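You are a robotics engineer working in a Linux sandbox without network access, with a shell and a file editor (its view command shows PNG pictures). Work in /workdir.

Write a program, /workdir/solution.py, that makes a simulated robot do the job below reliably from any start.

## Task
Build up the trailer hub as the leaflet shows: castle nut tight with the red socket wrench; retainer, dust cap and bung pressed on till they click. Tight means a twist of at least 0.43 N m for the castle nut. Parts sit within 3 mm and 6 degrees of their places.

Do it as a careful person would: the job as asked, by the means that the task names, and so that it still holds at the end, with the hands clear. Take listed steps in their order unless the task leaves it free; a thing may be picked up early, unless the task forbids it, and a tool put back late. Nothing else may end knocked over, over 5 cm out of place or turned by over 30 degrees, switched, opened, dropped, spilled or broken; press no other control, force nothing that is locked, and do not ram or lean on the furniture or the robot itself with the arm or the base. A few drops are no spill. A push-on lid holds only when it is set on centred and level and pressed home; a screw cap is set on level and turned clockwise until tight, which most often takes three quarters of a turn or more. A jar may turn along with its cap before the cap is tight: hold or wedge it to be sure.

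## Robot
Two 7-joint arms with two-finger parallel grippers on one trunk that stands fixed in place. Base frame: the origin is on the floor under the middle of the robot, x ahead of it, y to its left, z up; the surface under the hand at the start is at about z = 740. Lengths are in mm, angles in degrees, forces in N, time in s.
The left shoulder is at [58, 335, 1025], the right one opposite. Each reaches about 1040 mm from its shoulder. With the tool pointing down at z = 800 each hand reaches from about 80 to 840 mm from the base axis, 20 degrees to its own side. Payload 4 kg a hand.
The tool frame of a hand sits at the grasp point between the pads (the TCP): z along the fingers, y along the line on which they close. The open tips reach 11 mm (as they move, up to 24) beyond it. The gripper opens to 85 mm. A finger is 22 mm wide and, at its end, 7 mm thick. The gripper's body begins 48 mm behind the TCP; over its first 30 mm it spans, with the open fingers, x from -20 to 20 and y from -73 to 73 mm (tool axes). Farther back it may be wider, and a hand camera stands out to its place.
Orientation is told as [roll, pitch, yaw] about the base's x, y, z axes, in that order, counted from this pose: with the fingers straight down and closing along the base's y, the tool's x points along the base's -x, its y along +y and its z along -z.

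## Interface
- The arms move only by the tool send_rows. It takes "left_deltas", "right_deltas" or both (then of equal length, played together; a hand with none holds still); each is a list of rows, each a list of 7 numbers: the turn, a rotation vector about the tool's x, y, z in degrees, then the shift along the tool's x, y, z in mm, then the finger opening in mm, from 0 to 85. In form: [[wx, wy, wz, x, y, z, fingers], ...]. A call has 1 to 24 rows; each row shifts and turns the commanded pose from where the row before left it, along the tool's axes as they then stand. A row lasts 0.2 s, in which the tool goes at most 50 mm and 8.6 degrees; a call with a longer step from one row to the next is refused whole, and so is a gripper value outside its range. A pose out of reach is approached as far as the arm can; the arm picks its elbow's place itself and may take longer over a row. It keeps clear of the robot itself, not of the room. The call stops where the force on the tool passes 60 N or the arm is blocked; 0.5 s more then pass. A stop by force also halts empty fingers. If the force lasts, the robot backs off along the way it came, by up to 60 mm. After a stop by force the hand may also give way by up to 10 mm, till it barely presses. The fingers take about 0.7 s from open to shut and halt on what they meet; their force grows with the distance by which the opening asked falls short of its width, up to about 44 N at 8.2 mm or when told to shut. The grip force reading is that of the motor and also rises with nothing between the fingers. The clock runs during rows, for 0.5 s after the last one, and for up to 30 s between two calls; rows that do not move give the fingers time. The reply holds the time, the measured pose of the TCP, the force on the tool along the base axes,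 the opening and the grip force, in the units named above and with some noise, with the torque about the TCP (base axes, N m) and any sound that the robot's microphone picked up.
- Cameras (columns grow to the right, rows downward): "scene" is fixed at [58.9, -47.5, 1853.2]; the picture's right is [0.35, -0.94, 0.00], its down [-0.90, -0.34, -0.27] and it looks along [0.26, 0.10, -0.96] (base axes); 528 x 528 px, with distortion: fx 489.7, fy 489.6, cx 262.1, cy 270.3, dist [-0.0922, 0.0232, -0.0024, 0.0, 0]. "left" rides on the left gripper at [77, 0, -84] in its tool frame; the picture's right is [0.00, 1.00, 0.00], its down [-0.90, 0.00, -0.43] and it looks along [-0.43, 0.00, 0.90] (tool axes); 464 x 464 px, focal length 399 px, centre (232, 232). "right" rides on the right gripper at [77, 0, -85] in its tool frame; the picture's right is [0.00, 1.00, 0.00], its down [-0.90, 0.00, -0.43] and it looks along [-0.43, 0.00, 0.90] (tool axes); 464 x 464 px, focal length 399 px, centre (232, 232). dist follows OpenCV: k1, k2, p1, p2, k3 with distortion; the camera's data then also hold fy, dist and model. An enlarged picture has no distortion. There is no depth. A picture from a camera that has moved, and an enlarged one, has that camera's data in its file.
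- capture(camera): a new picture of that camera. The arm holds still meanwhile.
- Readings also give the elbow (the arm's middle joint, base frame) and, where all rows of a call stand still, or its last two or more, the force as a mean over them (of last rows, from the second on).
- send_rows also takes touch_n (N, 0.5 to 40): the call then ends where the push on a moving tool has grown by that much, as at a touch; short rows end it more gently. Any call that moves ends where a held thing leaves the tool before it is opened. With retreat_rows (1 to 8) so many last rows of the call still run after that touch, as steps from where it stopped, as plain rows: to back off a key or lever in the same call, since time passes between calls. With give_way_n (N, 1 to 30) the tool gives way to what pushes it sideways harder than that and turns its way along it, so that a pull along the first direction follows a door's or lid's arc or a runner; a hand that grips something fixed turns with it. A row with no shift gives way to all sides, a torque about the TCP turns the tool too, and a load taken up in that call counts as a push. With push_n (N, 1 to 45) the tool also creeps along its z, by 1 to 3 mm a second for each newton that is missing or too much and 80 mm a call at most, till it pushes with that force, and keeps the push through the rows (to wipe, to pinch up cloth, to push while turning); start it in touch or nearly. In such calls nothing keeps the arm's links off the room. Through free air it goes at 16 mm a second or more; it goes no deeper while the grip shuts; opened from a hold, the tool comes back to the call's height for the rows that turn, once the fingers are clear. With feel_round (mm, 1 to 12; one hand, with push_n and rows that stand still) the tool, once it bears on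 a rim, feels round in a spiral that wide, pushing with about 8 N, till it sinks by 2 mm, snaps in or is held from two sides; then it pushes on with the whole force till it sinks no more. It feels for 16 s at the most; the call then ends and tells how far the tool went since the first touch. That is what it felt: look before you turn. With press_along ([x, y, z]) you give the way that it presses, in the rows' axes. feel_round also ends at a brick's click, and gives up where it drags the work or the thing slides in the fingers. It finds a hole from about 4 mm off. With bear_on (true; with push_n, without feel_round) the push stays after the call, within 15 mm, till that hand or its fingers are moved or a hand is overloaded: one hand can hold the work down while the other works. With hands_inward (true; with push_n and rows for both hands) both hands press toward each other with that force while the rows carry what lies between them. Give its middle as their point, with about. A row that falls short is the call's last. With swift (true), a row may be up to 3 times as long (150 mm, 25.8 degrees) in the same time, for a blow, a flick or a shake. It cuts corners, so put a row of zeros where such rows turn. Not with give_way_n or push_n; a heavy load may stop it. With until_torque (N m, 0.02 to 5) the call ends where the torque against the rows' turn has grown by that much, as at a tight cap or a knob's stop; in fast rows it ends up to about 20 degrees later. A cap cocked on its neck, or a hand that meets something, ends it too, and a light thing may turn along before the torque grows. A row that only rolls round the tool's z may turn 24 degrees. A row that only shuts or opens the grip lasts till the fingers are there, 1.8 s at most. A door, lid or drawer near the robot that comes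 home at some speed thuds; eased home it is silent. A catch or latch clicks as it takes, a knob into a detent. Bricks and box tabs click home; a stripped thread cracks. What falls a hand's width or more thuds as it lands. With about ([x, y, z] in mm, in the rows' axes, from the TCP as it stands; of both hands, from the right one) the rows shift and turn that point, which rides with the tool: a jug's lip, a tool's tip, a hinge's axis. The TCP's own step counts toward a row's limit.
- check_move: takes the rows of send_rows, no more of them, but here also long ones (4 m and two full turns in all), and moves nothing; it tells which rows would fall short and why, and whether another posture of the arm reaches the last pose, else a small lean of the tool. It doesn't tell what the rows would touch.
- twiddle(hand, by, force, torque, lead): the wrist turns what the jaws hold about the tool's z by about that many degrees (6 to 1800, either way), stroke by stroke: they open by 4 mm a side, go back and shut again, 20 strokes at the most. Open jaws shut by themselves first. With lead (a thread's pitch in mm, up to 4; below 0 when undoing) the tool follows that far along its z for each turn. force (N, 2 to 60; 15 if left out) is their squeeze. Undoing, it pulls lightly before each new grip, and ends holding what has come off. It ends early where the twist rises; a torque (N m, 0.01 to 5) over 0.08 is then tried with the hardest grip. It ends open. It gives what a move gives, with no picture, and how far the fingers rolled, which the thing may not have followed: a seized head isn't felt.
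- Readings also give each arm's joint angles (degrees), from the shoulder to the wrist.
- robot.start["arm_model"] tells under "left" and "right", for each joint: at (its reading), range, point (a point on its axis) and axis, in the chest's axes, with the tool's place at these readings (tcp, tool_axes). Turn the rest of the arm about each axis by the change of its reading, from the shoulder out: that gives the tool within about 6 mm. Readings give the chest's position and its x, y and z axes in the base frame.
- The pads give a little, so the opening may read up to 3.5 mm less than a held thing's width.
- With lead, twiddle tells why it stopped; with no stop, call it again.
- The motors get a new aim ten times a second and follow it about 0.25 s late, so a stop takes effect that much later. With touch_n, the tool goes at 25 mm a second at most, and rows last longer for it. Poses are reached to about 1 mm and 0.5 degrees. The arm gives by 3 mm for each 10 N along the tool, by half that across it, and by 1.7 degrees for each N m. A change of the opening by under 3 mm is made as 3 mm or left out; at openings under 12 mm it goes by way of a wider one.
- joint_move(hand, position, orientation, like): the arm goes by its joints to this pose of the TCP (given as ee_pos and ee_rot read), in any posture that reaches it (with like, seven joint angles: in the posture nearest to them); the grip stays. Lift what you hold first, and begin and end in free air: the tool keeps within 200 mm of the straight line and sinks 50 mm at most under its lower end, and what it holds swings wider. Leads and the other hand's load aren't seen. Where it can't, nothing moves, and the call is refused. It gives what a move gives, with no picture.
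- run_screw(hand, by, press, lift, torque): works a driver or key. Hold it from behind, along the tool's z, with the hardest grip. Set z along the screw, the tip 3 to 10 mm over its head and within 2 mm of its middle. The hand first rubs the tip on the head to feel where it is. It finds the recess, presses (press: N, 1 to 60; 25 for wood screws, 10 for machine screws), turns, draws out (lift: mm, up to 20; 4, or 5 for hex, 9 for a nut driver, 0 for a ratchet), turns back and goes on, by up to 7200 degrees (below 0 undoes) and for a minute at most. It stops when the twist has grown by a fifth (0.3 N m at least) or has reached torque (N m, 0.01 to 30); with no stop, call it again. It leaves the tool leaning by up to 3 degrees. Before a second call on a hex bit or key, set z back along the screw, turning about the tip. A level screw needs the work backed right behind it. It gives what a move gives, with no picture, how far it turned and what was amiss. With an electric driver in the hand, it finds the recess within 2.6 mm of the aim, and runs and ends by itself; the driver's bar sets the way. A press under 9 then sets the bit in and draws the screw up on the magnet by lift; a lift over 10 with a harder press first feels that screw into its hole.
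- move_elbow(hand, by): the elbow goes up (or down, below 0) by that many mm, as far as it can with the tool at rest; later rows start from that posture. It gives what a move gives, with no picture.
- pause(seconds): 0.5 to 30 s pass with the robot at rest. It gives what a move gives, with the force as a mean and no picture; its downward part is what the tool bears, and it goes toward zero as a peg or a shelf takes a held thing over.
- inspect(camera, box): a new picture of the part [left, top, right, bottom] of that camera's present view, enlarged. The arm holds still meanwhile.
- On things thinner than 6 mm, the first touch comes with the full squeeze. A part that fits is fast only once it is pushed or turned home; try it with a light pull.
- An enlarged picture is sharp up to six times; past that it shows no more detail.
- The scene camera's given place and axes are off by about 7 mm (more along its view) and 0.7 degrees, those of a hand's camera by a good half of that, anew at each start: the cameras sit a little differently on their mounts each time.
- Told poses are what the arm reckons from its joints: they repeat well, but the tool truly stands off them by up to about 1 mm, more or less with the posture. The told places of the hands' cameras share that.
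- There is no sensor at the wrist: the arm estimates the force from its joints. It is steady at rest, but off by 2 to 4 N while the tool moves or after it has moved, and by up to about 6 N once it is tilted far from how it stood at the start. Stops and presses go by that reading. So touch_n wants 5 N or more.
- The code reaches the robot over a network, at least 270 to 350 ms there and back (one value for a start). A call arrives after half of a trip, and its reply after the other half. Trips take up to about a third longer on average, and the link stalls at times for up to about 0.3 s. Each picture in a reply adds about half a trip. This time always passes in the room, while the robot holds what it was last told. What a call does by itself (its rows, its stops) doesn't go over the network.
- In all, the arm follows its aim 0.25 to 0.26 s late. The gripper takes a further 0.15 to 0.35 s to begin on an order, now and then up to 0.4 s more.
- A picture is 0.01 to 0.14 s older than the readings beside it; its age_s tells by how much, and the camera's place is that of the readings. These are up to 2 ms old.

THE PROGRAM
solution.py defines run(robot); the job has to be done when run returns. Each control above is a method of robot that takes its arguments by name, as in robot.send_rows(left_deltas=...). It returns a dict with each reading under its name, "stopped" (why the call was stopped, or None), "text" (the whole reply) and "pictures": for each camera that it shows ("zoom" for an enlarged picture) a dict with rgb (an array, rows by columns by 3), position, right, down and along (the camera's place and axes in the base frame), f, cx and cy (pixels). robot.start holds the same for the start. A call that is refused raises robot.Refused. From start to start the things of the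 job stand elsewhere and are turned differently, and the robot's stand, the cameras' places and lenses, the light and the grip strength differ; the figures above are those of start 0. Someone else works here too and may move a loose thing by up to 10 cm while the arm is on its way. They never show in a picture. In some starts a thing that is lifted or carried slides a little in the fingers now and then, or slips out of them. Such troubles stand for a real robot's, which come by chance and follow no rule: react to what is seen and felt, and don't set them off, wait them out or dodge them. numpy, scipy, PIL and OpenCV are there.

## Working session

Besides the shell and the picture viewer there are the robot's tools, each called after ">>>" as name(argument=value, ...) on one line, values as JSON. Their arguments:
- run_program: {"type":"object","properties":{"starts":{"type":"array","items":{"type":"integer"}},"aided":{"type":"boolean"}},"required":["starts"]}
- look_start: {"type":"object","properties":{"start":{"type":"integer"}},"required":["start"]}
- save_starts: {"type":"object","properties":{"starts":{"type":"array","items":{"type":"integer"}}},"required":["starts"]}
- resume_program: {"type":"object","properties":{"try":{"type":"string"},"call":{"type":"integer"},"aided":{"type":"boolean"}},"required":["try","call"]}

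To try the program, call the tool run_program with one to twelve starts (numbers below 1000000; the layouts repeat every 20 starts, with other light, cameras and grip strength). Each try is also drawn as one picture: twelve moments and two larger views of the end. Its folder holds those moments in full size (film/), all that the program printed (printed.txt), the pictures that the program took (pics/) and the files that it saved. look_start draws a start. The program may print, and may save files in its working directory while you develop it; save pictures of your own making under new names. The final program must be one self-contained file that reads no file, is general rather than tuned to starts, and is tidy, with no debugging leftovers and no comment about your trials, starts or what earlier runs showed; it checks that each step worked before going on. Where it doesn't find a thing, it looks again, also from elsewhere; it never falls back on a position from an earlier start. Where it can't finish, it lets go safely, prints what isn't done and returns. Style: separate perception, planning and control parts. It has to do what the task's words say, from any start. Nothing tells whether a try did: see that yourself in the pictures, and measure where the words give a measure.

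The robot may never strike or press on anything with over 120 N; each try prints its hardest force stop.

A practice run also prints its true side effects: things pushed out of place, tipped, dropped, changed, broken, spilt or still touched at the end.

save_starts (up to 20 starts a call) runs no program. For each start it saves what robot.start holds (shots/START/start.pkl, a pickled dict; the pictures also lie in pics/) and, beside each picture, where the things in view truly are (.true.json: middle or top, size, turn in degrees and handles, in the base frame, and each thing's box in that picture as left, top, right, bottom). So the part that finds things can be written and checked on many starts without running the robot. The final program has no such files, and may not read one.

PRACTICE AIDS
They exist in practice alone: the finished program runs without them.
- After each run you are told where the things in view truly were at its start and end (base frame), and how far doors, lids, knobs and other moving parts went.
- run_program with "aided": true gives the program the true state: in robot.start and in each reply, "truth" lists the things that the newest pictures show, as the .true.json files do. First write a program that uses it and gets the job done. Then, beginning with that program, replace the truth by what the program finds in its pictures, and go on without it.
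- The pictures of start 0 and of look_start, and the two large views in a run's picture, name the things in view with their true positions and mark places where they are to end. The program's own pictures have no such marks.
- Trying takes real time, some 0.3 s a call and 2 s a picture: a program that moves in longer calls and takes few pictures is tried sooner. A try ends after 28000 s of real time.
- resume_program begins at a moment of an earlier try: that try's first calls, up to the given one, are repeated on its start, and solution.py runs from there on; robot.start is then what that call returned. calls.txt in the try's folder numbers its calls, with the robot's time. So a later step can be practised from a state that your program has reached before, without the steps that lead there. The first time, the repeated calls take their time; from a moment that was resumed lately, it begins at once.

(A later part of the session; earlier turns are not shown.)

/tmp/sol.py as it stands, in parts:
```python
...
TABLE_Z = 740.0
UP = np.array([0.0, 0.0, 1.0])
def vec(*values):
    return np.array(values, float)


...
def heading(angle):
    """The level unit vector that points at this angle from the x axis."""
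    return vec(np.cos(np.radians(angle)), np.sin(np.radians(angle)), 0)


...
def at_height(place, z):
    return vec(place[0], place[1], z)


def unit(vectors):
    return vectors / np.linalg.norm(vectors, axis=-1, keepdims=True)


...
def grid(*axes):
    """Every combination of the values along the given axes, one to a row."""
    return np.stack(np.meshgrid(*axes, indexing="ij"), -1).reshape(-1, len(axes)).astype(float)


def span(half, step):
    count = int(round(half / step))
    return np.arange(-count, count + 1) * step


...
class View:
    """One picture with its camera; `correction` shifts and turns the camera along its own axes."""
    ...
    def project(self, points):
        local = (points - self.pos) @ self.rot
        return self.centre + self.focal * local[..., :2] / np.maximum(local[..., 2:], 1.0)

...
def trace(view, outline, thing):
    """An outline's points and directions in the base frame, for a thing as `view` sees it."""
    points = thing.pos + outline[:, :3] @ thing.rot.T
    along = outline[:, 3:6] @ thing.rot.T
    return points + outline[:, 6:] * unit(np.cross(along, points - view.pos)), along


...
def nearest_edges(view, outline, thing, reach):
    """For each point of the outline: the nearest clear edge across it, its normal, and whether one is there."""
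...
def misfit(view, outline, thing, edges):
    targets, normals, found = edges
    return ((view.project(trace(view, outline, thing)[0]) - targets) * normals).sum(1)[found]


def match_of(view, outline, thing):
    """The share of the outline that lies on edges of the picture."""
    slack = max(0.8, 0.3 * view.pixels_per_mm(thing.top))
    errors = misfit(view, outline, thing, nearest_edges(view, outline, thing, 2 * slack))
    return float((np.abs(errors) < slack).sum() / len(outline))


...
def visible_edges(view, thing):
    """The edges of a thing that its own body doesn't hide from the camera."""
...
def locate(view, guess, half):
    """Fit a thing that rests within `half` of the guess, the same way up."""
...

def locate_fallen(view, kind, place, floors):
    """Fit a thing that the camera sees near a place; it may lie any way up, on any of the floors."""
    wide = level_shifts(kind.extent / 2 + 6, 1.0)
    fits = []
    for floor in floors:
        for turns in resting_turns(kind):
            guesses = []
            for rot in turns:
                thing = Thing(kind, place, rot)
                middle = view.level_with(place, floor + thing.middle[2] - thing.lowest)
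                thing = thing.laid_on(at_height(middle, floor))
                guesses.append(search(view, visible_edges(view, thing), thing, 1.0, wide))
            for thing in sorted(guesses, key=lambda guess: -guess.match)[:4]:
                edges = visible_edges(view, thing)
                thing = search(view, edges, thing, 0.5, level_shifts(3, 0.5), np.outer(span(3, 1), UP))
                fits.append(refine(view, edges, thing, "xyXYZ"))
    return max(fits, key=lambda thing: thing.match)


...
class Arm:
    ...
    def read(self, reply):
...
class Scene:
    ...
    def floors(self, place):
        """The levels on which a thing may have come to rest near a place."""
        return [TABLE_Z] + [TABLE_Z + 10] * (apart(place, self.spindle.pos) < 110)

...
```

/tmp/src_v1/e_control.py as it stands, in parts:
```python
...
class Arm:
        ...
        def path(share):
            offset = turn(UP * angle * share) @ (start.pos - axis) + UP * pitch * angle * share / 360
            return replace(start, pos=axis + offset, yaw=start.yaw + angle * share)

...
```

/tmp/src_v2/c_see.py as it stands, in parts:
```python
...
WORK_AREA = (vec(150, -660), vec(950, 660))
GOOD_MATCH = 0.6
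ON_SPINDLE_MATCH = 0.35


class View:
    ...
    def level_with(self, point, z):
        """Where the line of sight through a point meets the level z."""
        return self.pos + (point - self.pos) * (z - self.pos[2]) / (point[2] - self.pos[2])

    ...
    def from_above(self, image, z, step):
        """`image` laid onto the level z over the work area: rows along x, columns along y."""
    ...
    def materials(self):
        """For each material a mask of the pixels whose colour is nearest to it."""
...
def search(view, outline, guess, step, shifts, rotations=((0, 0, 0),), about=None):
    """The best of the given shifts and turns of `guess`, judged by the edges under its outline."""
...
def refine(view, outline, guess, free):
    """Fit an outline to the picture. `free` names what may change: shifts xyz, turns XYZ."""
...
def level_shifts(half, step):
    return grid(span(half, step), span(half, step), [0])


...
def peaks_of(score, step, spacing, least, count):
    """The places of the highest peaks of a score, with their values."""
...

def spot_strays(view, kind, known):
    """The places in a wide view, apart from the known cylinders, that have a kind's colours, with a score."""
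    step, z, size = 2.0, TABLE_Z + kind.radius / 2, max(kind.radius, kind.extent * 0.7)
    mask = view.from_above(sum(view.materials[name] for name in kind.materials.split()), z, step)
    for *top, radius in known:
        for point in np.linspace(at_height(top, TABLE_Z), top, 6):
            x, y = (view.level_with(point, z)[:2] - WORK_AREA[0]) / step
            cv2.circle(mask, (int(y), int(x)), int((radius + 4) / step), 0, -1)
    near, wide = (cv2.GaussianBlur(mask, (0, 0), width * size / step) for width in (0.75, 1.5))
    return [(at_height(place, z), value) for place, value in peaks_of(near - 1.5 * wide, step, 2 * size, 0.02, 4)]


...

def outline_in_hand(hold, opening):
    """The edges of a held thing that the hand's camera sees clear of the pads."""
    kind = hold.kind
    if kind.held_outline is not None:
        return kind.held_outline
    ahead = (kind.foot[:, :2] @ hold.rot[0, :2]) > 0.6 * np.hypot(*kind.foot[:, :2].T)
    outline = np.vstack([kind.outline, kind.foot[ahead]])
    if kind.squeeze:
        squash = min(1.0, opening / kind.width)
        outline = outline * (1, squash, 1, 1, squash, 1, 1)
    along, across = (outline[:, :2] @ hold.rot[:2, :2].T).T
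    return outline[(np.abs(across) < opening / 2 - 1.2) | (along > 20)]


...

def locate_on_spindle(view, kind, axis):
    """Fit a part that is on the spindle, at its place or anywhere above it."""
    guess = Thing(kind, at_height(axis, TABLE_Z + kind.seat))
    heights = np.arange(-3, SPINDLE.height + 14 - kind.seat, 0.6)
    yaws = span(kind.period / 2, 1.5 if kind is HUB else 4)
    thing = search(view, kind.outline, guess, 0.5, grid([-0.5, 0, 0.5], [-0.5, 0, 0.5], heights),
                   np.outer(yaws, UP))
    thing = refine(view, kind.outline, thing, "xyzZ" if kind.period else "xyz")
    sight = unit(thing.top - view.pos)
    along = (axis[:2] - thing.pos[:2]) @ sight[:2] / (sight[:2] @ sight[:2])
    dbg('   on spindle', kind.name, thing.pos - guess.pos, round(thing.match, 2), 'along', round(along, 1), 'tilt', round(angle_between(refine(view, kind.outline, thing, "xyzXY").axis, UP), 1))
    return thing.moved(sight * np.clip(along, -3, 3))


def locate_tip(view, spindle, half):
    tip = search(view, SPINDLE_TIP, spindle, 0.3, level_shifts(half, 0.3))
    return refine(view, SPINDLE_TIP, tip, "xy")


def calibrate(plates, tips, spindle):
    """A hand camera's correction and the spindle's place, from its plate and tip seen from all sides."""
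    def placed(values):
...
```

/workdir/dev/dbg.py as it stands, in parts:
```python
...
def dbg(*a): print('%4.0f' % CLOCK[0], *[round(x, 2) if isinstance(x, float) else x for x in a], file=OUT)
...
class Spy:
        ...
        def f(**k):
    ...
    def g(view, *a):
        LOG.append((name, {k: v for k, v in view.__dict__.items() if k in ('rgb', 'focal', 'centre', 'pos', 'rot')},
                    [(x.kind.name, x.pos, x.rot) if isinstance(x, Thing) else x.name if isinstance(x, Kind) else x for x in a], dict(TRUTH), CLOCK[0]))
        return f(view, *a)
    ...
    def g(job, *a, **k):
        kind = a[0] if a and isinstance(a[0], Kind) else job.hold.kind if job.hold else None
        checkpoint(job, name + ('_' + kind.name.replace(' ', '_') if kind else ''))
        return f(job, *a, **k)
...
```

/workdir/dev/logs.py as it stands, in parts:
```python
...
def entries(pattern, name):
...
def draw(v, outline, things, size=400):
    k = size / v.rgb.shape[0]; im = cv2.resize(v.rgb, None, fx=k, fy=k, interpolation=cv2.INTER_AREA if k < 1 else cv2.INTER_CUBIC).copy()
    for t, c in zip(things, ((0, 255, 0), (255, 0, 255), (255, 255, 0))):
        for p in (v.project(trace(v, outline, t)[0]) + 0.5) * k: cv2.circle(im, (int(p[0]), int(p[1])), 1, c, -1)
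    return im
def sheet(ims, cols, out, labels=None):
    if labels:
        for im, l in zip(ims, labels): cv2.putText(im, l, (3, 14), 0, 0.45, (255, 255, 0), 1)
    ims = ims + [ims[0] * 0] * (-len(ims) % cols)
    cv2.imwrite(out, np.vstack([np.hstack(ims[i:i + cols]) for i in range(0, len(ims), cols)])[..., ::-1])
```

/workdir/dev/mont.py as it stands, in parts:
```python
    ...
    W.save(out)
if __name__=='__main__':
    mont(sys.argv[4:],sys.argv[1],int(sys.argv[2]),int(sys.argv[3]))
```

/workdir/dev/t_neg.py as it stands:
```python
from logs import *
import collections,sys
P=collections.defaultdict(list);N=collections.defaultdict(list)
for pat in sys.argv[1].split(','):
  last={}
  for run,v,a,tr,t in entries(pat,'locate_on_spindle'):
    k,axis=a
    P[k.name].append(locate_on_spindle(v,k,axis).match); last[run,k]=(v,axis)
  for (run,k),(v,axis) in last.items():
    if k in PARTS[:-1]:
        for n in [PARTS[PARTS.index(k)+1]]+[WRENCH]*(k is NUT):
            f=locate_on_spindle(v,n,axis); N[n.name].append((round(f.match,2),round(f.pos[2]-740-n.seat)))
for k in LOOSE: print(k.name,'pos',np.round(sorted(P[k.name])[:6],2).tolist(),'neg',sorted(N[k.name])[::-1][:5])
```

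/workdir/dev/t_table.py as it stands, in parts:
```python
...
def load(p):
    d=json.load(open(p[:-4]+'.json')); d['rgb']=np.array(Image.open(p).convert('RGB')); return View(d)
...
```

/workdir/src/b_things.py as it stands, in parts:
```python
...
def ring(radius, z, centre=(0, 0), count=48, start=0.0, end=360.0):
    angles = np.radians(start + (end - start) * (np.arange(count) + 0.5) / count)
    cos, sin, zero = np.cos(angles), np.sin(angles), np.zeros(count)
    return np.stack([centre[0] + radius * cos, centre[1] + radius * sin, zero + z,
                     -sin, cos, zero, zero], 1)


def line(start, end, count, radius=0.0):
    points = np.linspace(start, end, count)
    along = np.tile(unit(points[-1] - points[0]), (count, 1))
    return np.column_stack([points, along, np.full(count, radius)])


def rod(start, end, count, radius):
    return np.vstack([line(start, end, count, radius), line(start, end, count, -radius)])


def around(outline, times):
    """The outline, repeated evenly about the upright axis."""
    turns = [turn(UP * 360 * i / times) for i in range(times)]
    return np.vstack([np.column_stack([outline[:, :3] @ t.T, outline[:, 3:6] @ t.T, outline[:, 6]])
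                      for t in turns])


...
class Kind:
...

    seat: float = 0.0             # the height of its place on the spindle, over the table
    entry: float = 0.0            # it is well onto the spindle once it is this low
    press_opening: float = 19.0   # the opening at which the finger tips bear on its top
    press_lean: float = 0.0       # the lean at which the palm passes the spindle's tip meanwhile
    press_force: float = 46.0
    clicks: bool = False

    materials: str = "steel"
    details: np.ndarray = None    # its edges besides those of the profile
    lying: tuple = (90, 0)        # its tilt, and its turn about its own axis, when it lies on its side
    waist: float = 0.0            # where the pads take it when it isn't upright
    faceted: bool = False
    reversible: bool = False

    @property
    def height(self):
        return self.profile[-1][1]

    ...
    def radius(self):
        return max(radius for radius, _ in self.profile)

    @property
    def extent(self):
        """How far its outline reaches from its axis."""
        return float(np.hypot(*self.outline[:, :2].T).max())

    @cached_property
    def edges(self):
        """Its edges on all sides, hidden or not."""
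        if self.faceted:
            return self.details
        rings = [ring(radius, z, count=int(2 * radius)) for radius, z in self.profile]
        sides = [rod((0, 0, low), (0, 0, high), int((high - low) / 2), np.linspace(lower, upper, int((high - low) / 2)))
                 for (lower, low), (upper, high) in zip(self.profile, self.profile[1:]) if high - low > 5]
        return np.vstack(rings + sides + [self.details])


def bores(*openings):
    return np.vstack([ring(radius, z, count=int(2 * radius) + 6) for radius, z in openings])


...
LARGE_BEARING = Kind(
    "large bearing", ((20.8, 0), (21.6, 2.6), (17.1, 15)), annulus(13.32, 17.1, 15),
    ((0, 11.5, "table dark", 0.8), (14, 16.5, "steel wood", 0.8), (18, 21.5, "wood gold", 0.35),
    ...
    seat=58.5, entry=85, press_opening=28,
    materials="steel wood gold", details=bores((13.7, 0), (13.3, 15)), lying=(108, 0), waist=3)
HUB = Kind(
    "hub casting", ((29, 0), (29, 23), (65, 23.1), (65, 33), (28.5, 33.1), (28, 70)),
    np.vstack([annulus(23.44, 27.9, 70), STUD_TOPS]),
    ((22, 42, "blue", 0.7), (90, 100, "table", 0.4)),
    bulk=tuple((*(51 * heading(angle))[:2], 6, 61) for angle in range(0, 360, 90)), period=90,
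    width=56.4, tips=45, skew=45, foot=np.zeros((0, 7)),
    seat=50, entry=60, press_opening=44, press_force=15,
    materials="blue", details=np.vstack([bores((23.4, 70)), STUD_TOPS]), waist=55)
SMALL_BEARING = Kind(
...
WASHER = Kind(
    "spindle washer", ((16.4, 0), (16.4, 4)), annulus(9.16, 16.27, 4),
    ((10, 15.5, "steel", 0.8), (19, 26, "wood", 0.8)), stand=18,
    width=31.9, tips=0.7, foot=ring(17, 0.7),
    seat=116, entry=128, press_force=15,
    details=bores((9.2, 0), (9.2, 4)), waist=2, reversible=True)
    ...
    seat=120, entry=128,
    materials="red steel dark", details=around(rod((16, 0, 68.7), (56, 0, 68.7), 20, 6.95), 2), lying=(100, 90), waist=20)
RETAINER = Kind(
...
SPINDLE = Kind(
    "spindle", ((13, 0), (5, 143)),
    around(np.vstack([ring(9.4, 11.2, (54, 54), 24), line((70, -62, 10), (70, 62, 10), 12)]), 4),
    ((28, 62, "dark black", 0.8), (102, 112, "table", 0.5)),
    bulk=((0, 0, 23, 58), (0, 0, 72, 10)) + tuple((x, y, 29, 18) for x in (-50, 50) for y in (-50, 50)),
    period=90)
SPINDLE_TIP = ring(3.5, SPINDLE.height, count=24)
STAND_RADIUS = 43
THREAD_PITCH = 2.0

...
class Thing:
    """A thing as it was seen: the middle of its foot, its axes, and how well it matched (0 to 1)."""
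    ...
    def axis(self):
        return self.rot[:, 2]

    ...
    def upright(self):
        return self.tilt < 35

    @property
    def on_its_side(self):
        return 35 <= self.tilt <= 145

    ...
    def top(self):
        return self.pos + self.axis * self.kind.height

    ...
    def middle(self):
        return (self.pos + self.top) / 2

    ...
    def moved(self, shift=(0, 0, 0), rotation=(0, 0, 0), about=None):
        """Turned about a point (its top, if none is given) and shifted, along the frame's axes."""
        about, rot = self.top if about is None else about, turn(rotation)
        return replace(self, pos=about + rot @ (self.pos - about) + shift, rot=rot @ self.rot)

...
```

View /tmp/h.png

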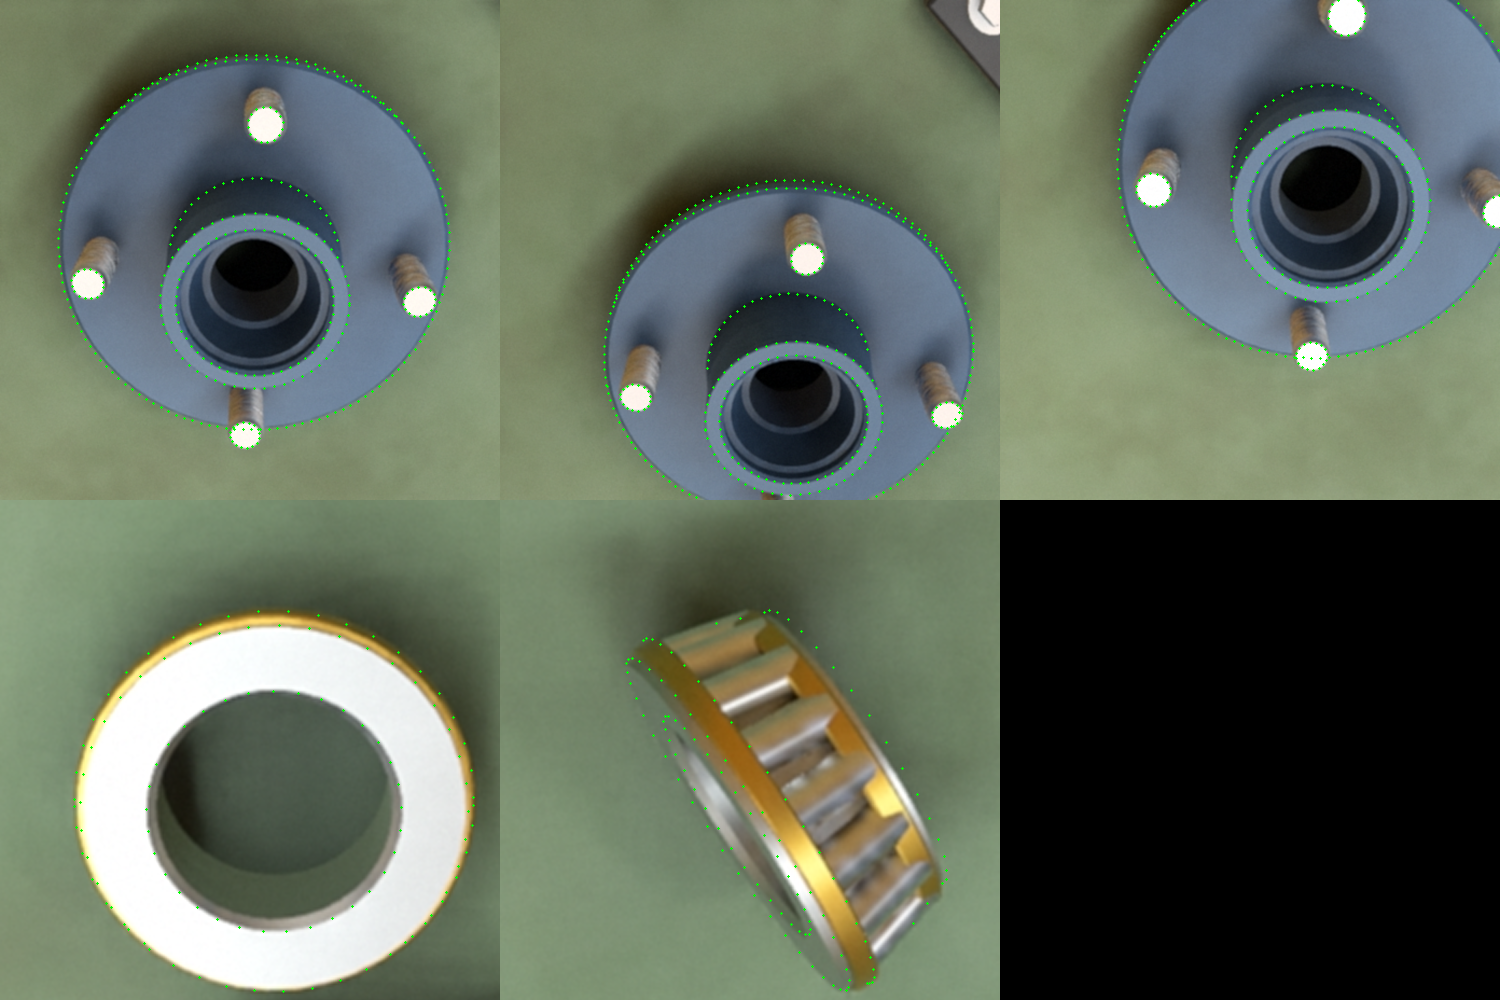

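```bash
cd /workdir/dev; cat > t_prof2.py <<'E'
from logs import *
import sys, sol
np.set_printoptions(precision=2)
def edges(profile, holes):
    rings=[ring(r,z,count=60) for r,z in list(profile)+list(holes)]
    sides=[rod((0,0,a),(0,0,b),8,np.linspace(r0,r1,8)) for i,((r0,a),(r1,b)) in enumerate(zip(profile,profile[1:])) if i in RODS]
    return np.vstack(rings+sides)
def mask(view,thing,E,profile):
    points=(trace(view,E,thing)[0]-thing.pos)@thing.rot; sight=unit((view.pos-thing.pos)@thing.rot-points)
    x,y,z=(points[:,None]+sight[:,None]*np.geomspace(1,60,14)[:,None]).T; r,h=np.array(profile).T
    return np.all(np.hypot(x,y)>np.interp(z,h,r,0,0)-0.15,axis=0)
def fit(f,p,D,zw=8):
    global RODS
    p=np.array(p,float); pr=f(p)[0]; RODS=[i for i in range(len(pr)-1) if pr[i+1][1]-pr[i][1]>4]; p0=p.copy()
    for it in range(7):
        E=edges(*f(p)); ms=[mask(v,g,E,f(p)[0]) for v,g in D]
        ed=[nearest_edges(v,E[m],g,(4.5 if it<3 else 2.5)) for (v,g),m in zip(D,ms)]
        def mv(g,x): return g.moved((x[0],x[1],x[2]),(x[3],x[4],x[5]),g.middle)
        def res(x):
            E=edges(*f(x[:len(p)])); X=x[len(p):].reshape(-1,6)
            return np.concatenate([misfit(v,E[m],mv(g,xx),e) for (v,g),m,e,xx in zip(D,ms,ed,X)]+[0.5*(x[:len(p)]-p0),(X*(0,0,zw,.5,.5,.1)).ravel()])
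        x=least_squares(res,np.r_[p,np.zeros(6*len(D))],loss='soft_l1').x; p=x[:len(p)]
        for d,xx in zip(D,x[len(p):].reshape(-1,6)): d[1]=mv(d[1],xx)
    E=edges(*f(p)); print(p,[(round(g.tilt),round(match_of(v,E[mask(v,g,E,f(p)[0])],g),2)) for v,g in D])
    return [draw(v,E[mask(v,g,E,f(p)[0])],[g],500) for v,g in D]
if __name__=='__main__':
    D=[[v,locate(v,Thing(HUB,vec(547,233,740)),20)] for run,v,a,tr,t in entries('039*6','locate_fallen')][:6]
    ims=fit(lambda p:([(29,0),(29,p[1]),(p[0],p[1]+.01),(p[0],p[2]),(p[3],p[2]+.01),(27.9,70)],[(23.44,70)]),[64,25,33,28.5],D,30)[:2]
    D=[]
    for run,v,a,tr,t in entries('039*5','locate_fallen'):
        if t<382 and locate_fallen(v,*a).match>0.5: D.append([v,locate_fallen(v,*a)])
    ims+=fit(lambda p:([(p[0],0),(p[1],p[2]),(p[5],p[4])],[(p[3],0),(13.3,p[4])]),[20.8,21.6,2.6,13.7,14,17],D)[-1:]
    sheet(ims,3,'/tmp/h.png')
E
python3 t_prof2.py; grep -h -A12 '"large bearing"' ../shots/0/pics/*scene*.true.json | head -40 | tr -d ' \n'; python3 -c "
import json,glob
for t in json.load(open(glob.glob('/workdir/shots/0/pics/*scene*.true.json')[0])):
    print(t['name'],t.get('size'))" 2>&1 | tail -13
```

```text
[64.08 13.05 34.01 29.56] [(0, 0.67), (0, 0.64), (0, 0.62), (0, 0.63), (0, 0.59), (0, 0.62)]
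[21.68 21.39  2.8  13.98 14.06 17.47] [(178, 0.39), (178, 0.33), (178, 0.37), (109, 0.75)]
{"time_s":0.0,"things":[{"name":"greaseseal","centre":[604.0,178.0,744.0],"size":[49.0,49.0,8.0],"yaw":43.0,"tilt":0,"foot_top_z":[740.0,748.0],"box":[249,152,269,171]},{"name":"largebearing","centre":[652.0,421.0,747.0],"size":[43.0,43.0,15.0],"yaw":26.0,"tilt":0,"foot_top_z":[740.0,755.0],"box":[170,108,187,124]},{"name":"hubcasting","centre":[384.0,294.0,775.0],"size":[130.0,130.0,70.0],"yaw":-169.0,"tilt":0,"foot_top_z":[740.0,810.0],"box":[151,194,207,246]},{"name":"smallbearing","centre":[601.0,302.0,747.0],"size":[39.0,39.0,15.0],"yaw":-155.0,"tilt":0,"foot_top_z":[740.0,755.0],"box":[205,138,220,153]},{"name":"spindlewasher","centre":[370.0,10.0,760.0],"size":[33.0,33.0,4.0],"yaw":-90.0,"tilt":0,"foot_top_z":[758.0,762.0],"box":[283,261,298,275]},{"name":"castlenut","centre":[279.0,25.0,747.0],"size":[24.0,28.0,14.0],"yaw":102.0,"tilt":0,"foot_top_z":[740.0,754.0],"box":[265,297,276,309]},{"name":"nutretainer","centre":[296.0,-225.0,746.0],"size":[34.0,34.0,12.0],"yaw":55.0,"tilt":0,"foot_top_z":[740.0,752.0],"box":[369,328,385,343]},{"name":"dustcap","centre":[341.0,102.0,759.0],"size":[49.0,49.0,38.0],"yaw":-121.0,"tilt":0,"foot_top_z":[740.0,778.0],"box":[238,254,259,277]},{"name":"rubberbung","centre":[514.0,10.0,747.0],"size":[26.0,26.0,14.0],"yaw":-176.0,"tilt":0,"foot_top_z":[740.0,754.0],"box":[305,209,316,221]},{"name":"redsocketwrench","centre":[552.0,-115.0,779.0],"size":[120.0,36.0,78.0],"yaw":-115.0,"tilt":0,"foot_top_z":[740.0,818.0]},{"name":"trailerhubleaflet","centre":[779.0,132.0,873.0],"size":[420.0,193.0,265.0],"yaw":-83.0,"tilt":0,"foot_top_z":[740.0,1005.0],"box":[211,0,414,162]}]}Traceback (most recent call last):
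  File "<string>", line 4, in <module>
    print(t['name'],t.get('size'))
          ~^^^^^^^^
TypeError: string indices must be integers, not 'str'
```

```bash
cd /workdir/dev; cat > /tmp/t.py <<'E'
import sys; sys.path.insert(0,'/workdir/dev')
from t_prof2 import *
import t_prof2
ims=[]
for run,v,a,tr,t in entries('039*5','locate_fallen'):
    if 375<t<382:
        f=locate_fallen(v,*a); print(f.tilt,f.match,f.middle,tr['large bearing'])
        ims+= [draw(v,visible_edges(v,f)[:0],[f],1600)[450:1250,400:1200].copy()]
        D=[[v,f]]
        fit(lambda p:([(20.8,0),(p[0],p[1]),(p[2],p[3]),(17.1,15)],[(13.7,0),(13.3,15)]),[21.4,3.3,18.5,13],D)
        E=edges([(20.8,0),(21.4,3.3),(18.5,13),(17.1,15)],[(13.7,0)]); g=D[0][1]
        ims+=[draw(v,E,[g],1600)[450:1250,400:1200].copy()]
sheet(ims,2,'/tmp/h.png')
E
python3 /tmp/t.py
```

```text
109.5828496364577 0.5564516129032258 [ 462.66 -421.97  759.22] {'name': 'large bearing', 'centre': [462.0, -423.0, 759.0], 'size': [43.0, 43.0, 15.0], 'yaw': 142.0, 'tilt': 107, 'foot_top_z': [733.0, 785.0]}
[21.24  3.93 18.17 14.3 ] [(108, 0.84)]
```

View /tmp/h.png

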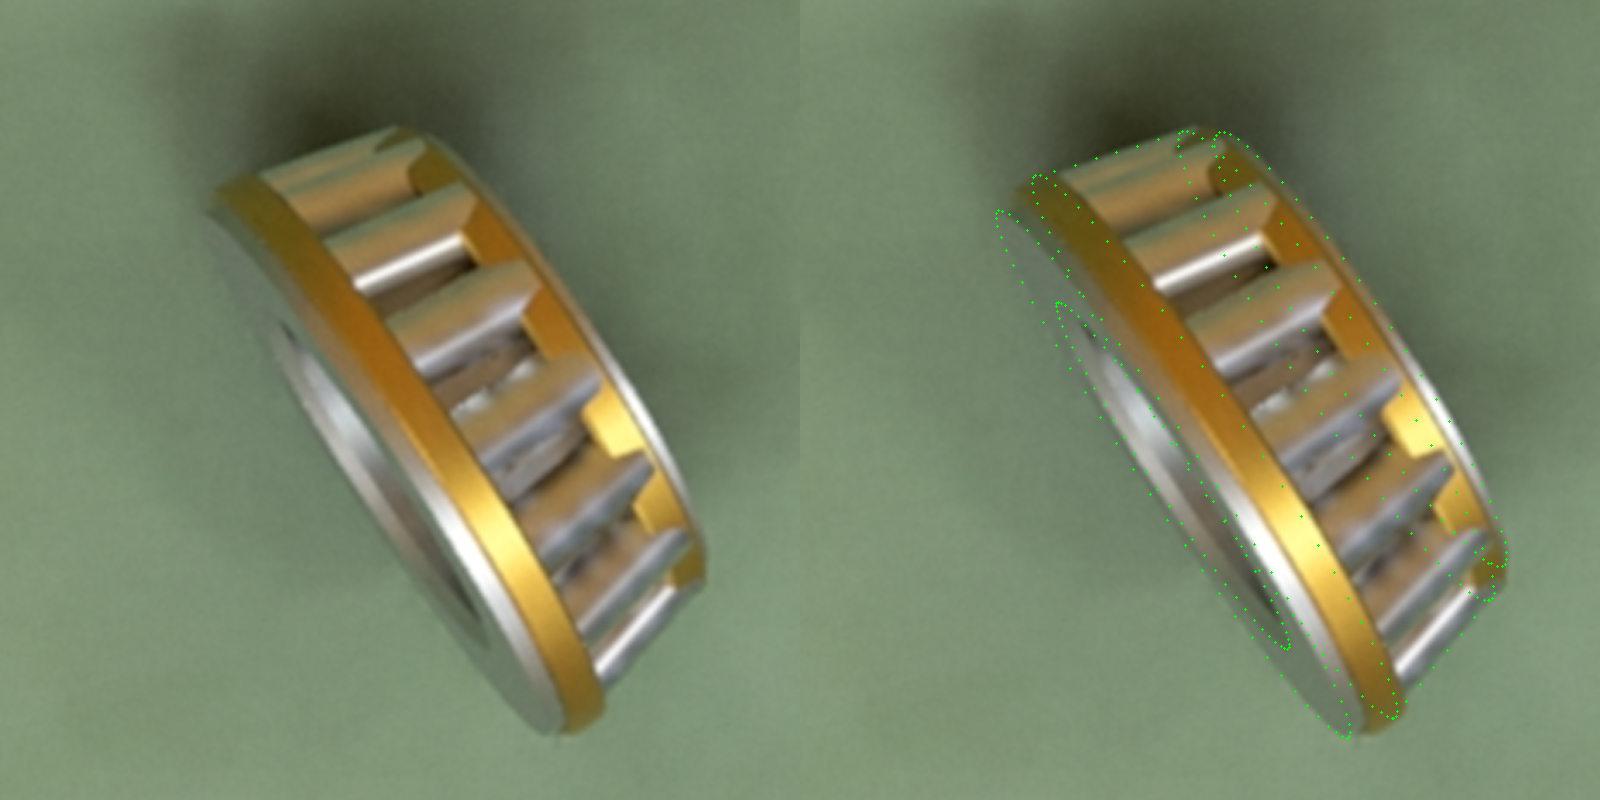

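```bash
cd /workdir/dev; cat > /tmp/t.py <<'E'
import sys,json; sys.path.insert(0,'/workdir/dev')
from logs import *
from PIL import Image
def load(p):
    j=json.load(open(p[:-4]+'.json')); j=j.get('camera',j); j['rgb']=np.array(Image.open(p).convert('RGB')); return j
ims=[]
print(open('/workdir/runs/039_start2/pics/333_left.json').read()[:400])
for n in ('333','335','268'):
    j=load('/workdir/runs/039_start2/pics/%s_left.png'%n); v=View(j)
    E=np.vstack([around(line((30,-30,8),(30,30,8),20),4),ring(12,18,count=24),ring(8,24,count=24)])
    t=Thing(WASHER,vec(320,-90,740)); c=v.project(t.pos).astype(int)*4
    im=draw(v,E,[t],464*4); im=np.pad(im,((250,250),(250,250),(0,0))); ims.append(im[c[1]:c[1]+500,c[0]:c[0]+500].copy())
sheet(ims,3,'/tmp/h.png')
E
python3 /tmp/t.py
```

```text
{"position": [552.5, 107.2, 1044.2], "right": [0.4375, -0.8992, -0.0026], "down": [-0.8123, -0.3965, 0.4278], "along": [-0.3857, -0.1851, -0.9039], "f": 398.7, "cx": 232.0, "cy": 232.0, "age_s": 0.036}
```

View /tmp/h.png

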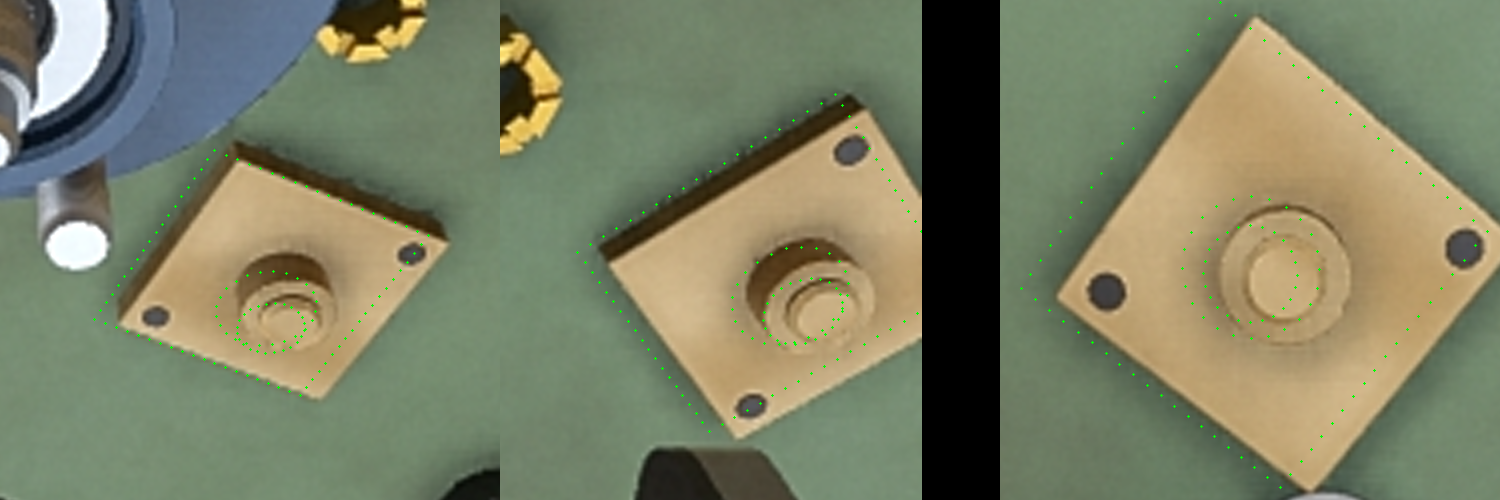

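```bash
cd /workdir; python3 - <<'E'
p='src/b_things.py'; s=open(p).read()
def rep(a,b):
    global s
    assert s.count(a)==1,(a,s.count(a)); s=s.replace(a,b)
rep('((20.8, 0), (21.6, 2.6), (17.1, 15))','((20.8, 0), (21.3, 3.9), (18.1, 14.2), (17.1, 15))')
rep('((29, 0), (29, 23), (65, 23.1), (65, 33), (28.5, 33.1), (28, 70))','((29, 0), (29, 24), (64.1, 24.1), (64.1, 34), (29.5, 34.1), (27.9, 70))')
rep('STUD_TOPS]), waist=55)','STUD_TOPS]), waist=11)')
rep('materials="steel wood gold", details=bores((13.7, 0), (13.3, 15)), lying=(108, 0)','materials="steel wood gold", details=bores((13.7, 0), (13.3, 15)), lying=(107, 0)')
rep('''    materials="red steel dark", details=around(rod((16, 0, 68.7), (56, 0, 68.7), 20, 6.95), 2), lying=(100, 90), waist=20)''',
'''    materials="red", colour_share=0.88, details=around(rod((16, 0, 68.7), (56, 0, 68.7), 20, 6.95), 2),
    lying=(100, 90), waist=20)''')
rep('''    materials: str = "steel"
''','''    materials: str = "steel"      # the colours by which it is spotted after a fall
    colour_share: float = 0.5     # how far up its height the middle of these colours lies
''')
rep('''    "spindle", ((13, 0), (5, 143)),''','''    "spindle", ((23, 0), (23, 58), (13, 58.1), (13, 116), (8, 133), (5, 143)),''')
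rep('''    bulk=((0, 0, 23, 58), (0, 0, 72, 10)) + tuple((x, y, 29, 18) for x in (-50, 50) for y in (-50, 50)),''',
'''    bulk=((0, 0, 72, 10), *((x, y, 29, 10) for x, y in grid((-50, 50), (-50, 50))),
          *((x, y, 10, 18) for x, y in grid((-54, 54), (-54, 54)))),''')
rep('STAND_RADIUS = 43\n','WASHER_STAND = ((43, 8), (12, 18), (7, 21))\n')
rep('''    @cached_property
    def edges(self):''','''    @cached_property
    def cylinders(self):
        """Upright cylinders that enclose it, as rows of x, y, radius and height."""
        steps = [(0, 0, radius, z) for i, (radius, z) in enumerate(self.profile)
                 if all(radius > higher for higher, _ in self.profile[i + 1:])]
        return np.array([*steps, *self.bulk], float)

    @cached_property
    def edges(self):''')
rep('''        return self.tilt < 35
''','''        return self.tilt < 15
''')
rep("35 <= self.tilt <= 145","15 <= self.tilt <= 165")
rep('''        return float(np.hypot(*self.outline[:, :2].T).max())''','''        return float(max(np.hypot(*self.outline[:, :2].T).max(), self.radius))''')
rep('''"""How far its outline reaches from its axis."""''','''"""How far it reaches from its axis."""''')
open(p,'w').write(s)

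p='src/c_see.py'; s=open(p).read()
old=s[s.index("def spot_strays("):s.index("def outline_in_hand(")]
new='''def table_top(views):
    """A map of the work area that tells where the views show the bare top of the table."""
    return np.max([view.from_above(view.materials["table"], TABLE_Z, MAP_STEP) for view in views], axis=0) > 0.5


def bare_places(top):
    """Places round which there is nothing but the table's top."""
    stride = 10
    room = MAP_STEP * ndimage.distance_transform_edt(np.pad(top, 1))[1:-1:stride, 1:-1:stride]
    return [at_height(WORK_AREA[0] + MAP_STEP * stride * cell, TABLE_Z) for cell in np.argwhere(room > 100)]


def spot_strays(view, kind, top, known):
    """The places over the table that have a kind's colours and aren't hidden by the known cylinders."""
    z, size = TABLE_Z + 10, 0.8 * kind.extent / MAP_STEP
    coloured = sum(view.materials[name] for name in kind.materials.split())
    rows, columns = coloured.shape
    coloured[2 * rows // 3:, :columns // 4] = coloured[2 * rows // 3:, -columns // 4:] = 0    # the fingers
    mask = view.from_above(coloured, z, MAP_STEP) * ndimage.binary_erosion(ndimage.binary_fill_holes(top), None, 4)
    for *end, radius in known:
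        for point in np.linspace(at_height(end, TABLE_Z), end, 12):
            row, column = (view.level_with(point, z)[:2] - WORK_AREA[0]) / MAP_STEP
            width = (radius + 3) * (view.pos[2] - z) / (view.pos[2] - point[2]) / MAP_STEP
            cv2.circle(mask, (round(column), round(row)), round(width), 0, -1)
    near, wide = (cv2.GaussianBlur(mask, (0, 0), share * size) for share in (0.75, 1.5))
    peaks = peaks_of(near - 1.5 * wide, MAP_STEP, 2 * kind.extent, 0.02, 3)
    return [at_height(place, z) for place, value in peaks if value > 0.25 * peaks[0][1]]


def postures(kind):
    """The axes that a fallen thing may have, in a group for each tilt. It rests freely in the first three."""
    lying, spin = kind.lying
    groups = []
    for tilt in (0, lying, 180, *range(15, 180, 15)):
        sine = heading(tilt)[1]
        yaws = span(180, 6 if tilt == lying else 12 / sine) if tilt % 180 else span(kind.period / 2, 6)
        if tilt <= 90 or not kind.reversible:
            groups.append(Rotation.from_euler("zyz", grid([spin], [tilt], yaws), degrees=True).as_matrix())
    return groups


def resting(view, thing, floor):
    """The thing, moved along the line of sight till it touches a floor."""
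    return thing.moved(view.level_with(thing.middle, floor + thing.middle[2] - thing.lowest) - thing.middle)


def polish(view, thing, floor):
    """Fit a thing on a floor from a rough guess."""
    if thing.kind.period:
        thing = search(view, visible_edges(view, thing), thing, 1.0, level_shifts(1, 1),
                       np.outer(span(thing.kind.period / 2, 4), thing.axis), thing.middle)
    edges = visible_edges(view, thing)
    thing = search(view, edges, thing, 0.5, level_shifts(2, 0.5), grid(*[span(3, 3)] * 3), thing.middle)
    thing = resting(view, refine(view, edges, thing, "xyXYZ"), floor)
    return refine(view, visible_edges(view, thing), thing, "xyXYZ")


def locate_fallen(view, kind, place, floors):
    """Fit a thing that the camera sees near a place; it may lie any way up, on any of the floors."""
    fits = []
    for floor in floors:
        groups = []
        for group in postures(kind):
            things = [resting(view, Thing(kind, place - kind.colour_share * kind.height * rot[:, 2], rot), floor)
                      for rot in group]
            things = [search(view, visible_edges(view, thing), thing, 1.0, level_shifts(12, 1)) for thing in things]
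            groups.append(sorted(things, key=lambda thing: -thing.match)[:2])
        leaning = sorted(sum(groups[3:], []), key=lambda thing: -thing.match)[:4]
        fits += [(polish(view, thing, floor), 1.0) for thing in sum(groups[:3], [])]
        fits += [(polish(view, thing, floor), 0.8) for thing in leaning]
    dbg('    fits', sorted([(round((t.match - 0.3) * w * np.sqrt(len(visible_edges(view, t))), 1), round(t.match, 2), round(t.tilt), round(t.lowest)) for t, w in fits])[::-1][:5])
    return max(fits, key=lambda fit: (fit[0].match - 0.3) * fit[1] * np.sqrt(len(visible_edges(view, fit[0]))))[0]


'''
s=s.replace(old,new)
old=s[s.index("def locate_on_spindle("):s.index("def locate_tip(")]
new='''def locate_on_spindle(view, kind, axis):
    """Fit a part that is on the spindle, at its place or anywhere above it, level or cocked."""
    guess = Thing(kind, at_height(axis, TABLE_Z + kind.seat))
    highest = SPINDLE.height + 14 - kind.seat
    yaws = span(kind.period / 2, 1.5 if kind.extent > 30 else 4)
    level = search(view, kind.outline, guess, 0.5, grid(*[span(0.5, 0.5)] * 2, np.arange(-3, highest, 0.6)),
                   np.outer(yaws, UP))
    free = "xyzZ" if kind.period else "xyz"
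    thing = refine(view, kind.outline, level, free)
    if thing.match < 0.7:
        cocked = search(view, kind.outline, replace(guess, rot=level.rot), 0.8,
                        grid(*[span(3.2, 0.8)] * 2, np.arange(0, highest, 1.5)), grid(*[span(21, 7)] * 2, [0]))
        cocked = refine(view, kind.outline, cocked, free + "XY")
        if cocked.match > thing.match + 0.1:
            return cocked
    sight = unit(thing.top - view.pos)
    along = (axis[:2] - thing.pos[:2]) @ sight[:2] / (sight[:2] @ sight[:2])
    return thing.moved(sight * np.clip(along, -3, 3))


'''
s=s.replace(old,new)
rep('ON_SPINDLE_MATCH = 0.35\n','ON_SPINDLE_MATCH = 0.58\n')
rep('GOOD_MATCH = 0.6\n','MAP_STEP = 2.0\nGOOD_MATCH = 0.6\n')
rep("    stride = 10\n","    stride = 20\n")
open(p,'w').write(s)
E
dev/build.sh dev/dbg.py; cd dev; time python3 t_neg.py '033*,039*'
```

```text
grease seal pos [0.67, 0.68, 0.7, 0.71, 0.72, 0.73] neg []
large bearing pos [0.71, 0.72, 0.73, 0.73, 0.73, 0.73] neg [(0.57, -6), (0.56, 3), (0.53, 0), (0.53, -1), (0.5, 0)]
hub casting pos [0.92, 0.92, 0.93, 0.94, 0.94, 0.94] neg [(0.0, 100), (0.0, 97), (0.0, 94), (0.0, 92), (0.0, 90)]
small bearing pos [0.81, 0.82, 0.82, 0.83, 0.83, 0.84] neg [(0.42, 3), (0.38, 1), (0.38, 1), (0.36, 2), (0.36, 1)]
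spindle washer pos [0.72, 0.74, 0.74, 0.75, 0.75, 0.76] neg [(0.71, 18), (0.58, 5), (0.54, 5), (0.53, 9), (0.52, 3)]
castle nut pos [0.86, 0.87, 0.88, 0.89, 0.89, 0.92] neg [(0.51, 3), (0.51, 3), (0.44, 4), (0.44, -2), (0.42, 3)]
nut retainer pos [0.74, 0.74, 0.76, 0.78, 0.79, 0.79] neg [(0.56, 18), (0.53, 1), (0.49, 1), (0.47, 0), (0.43, -2)]
dust cap pos [0.95, 0.97, 0.98, 0.98, 0.98, 0.99] neg [(0.32, -4), (0.31, 0), (0.28, -1), (0.27, 4), (0.27, -1)]
rubber bung pos [0.72, 0.72, 0.75, 0.96, 0.96, 0.97] neg [(0.49, -1), (0.47, -1), (0.46, 2), (0.46, 0), (0.46, -3)]
red socket wrench pos [] neg [(0.0, 24), (0.0, 16), (0.0, 5), (0.0, 2), (0.0, 1)]
real	3m8.577s
user	3m4.754s
sys	0m3.883s
```

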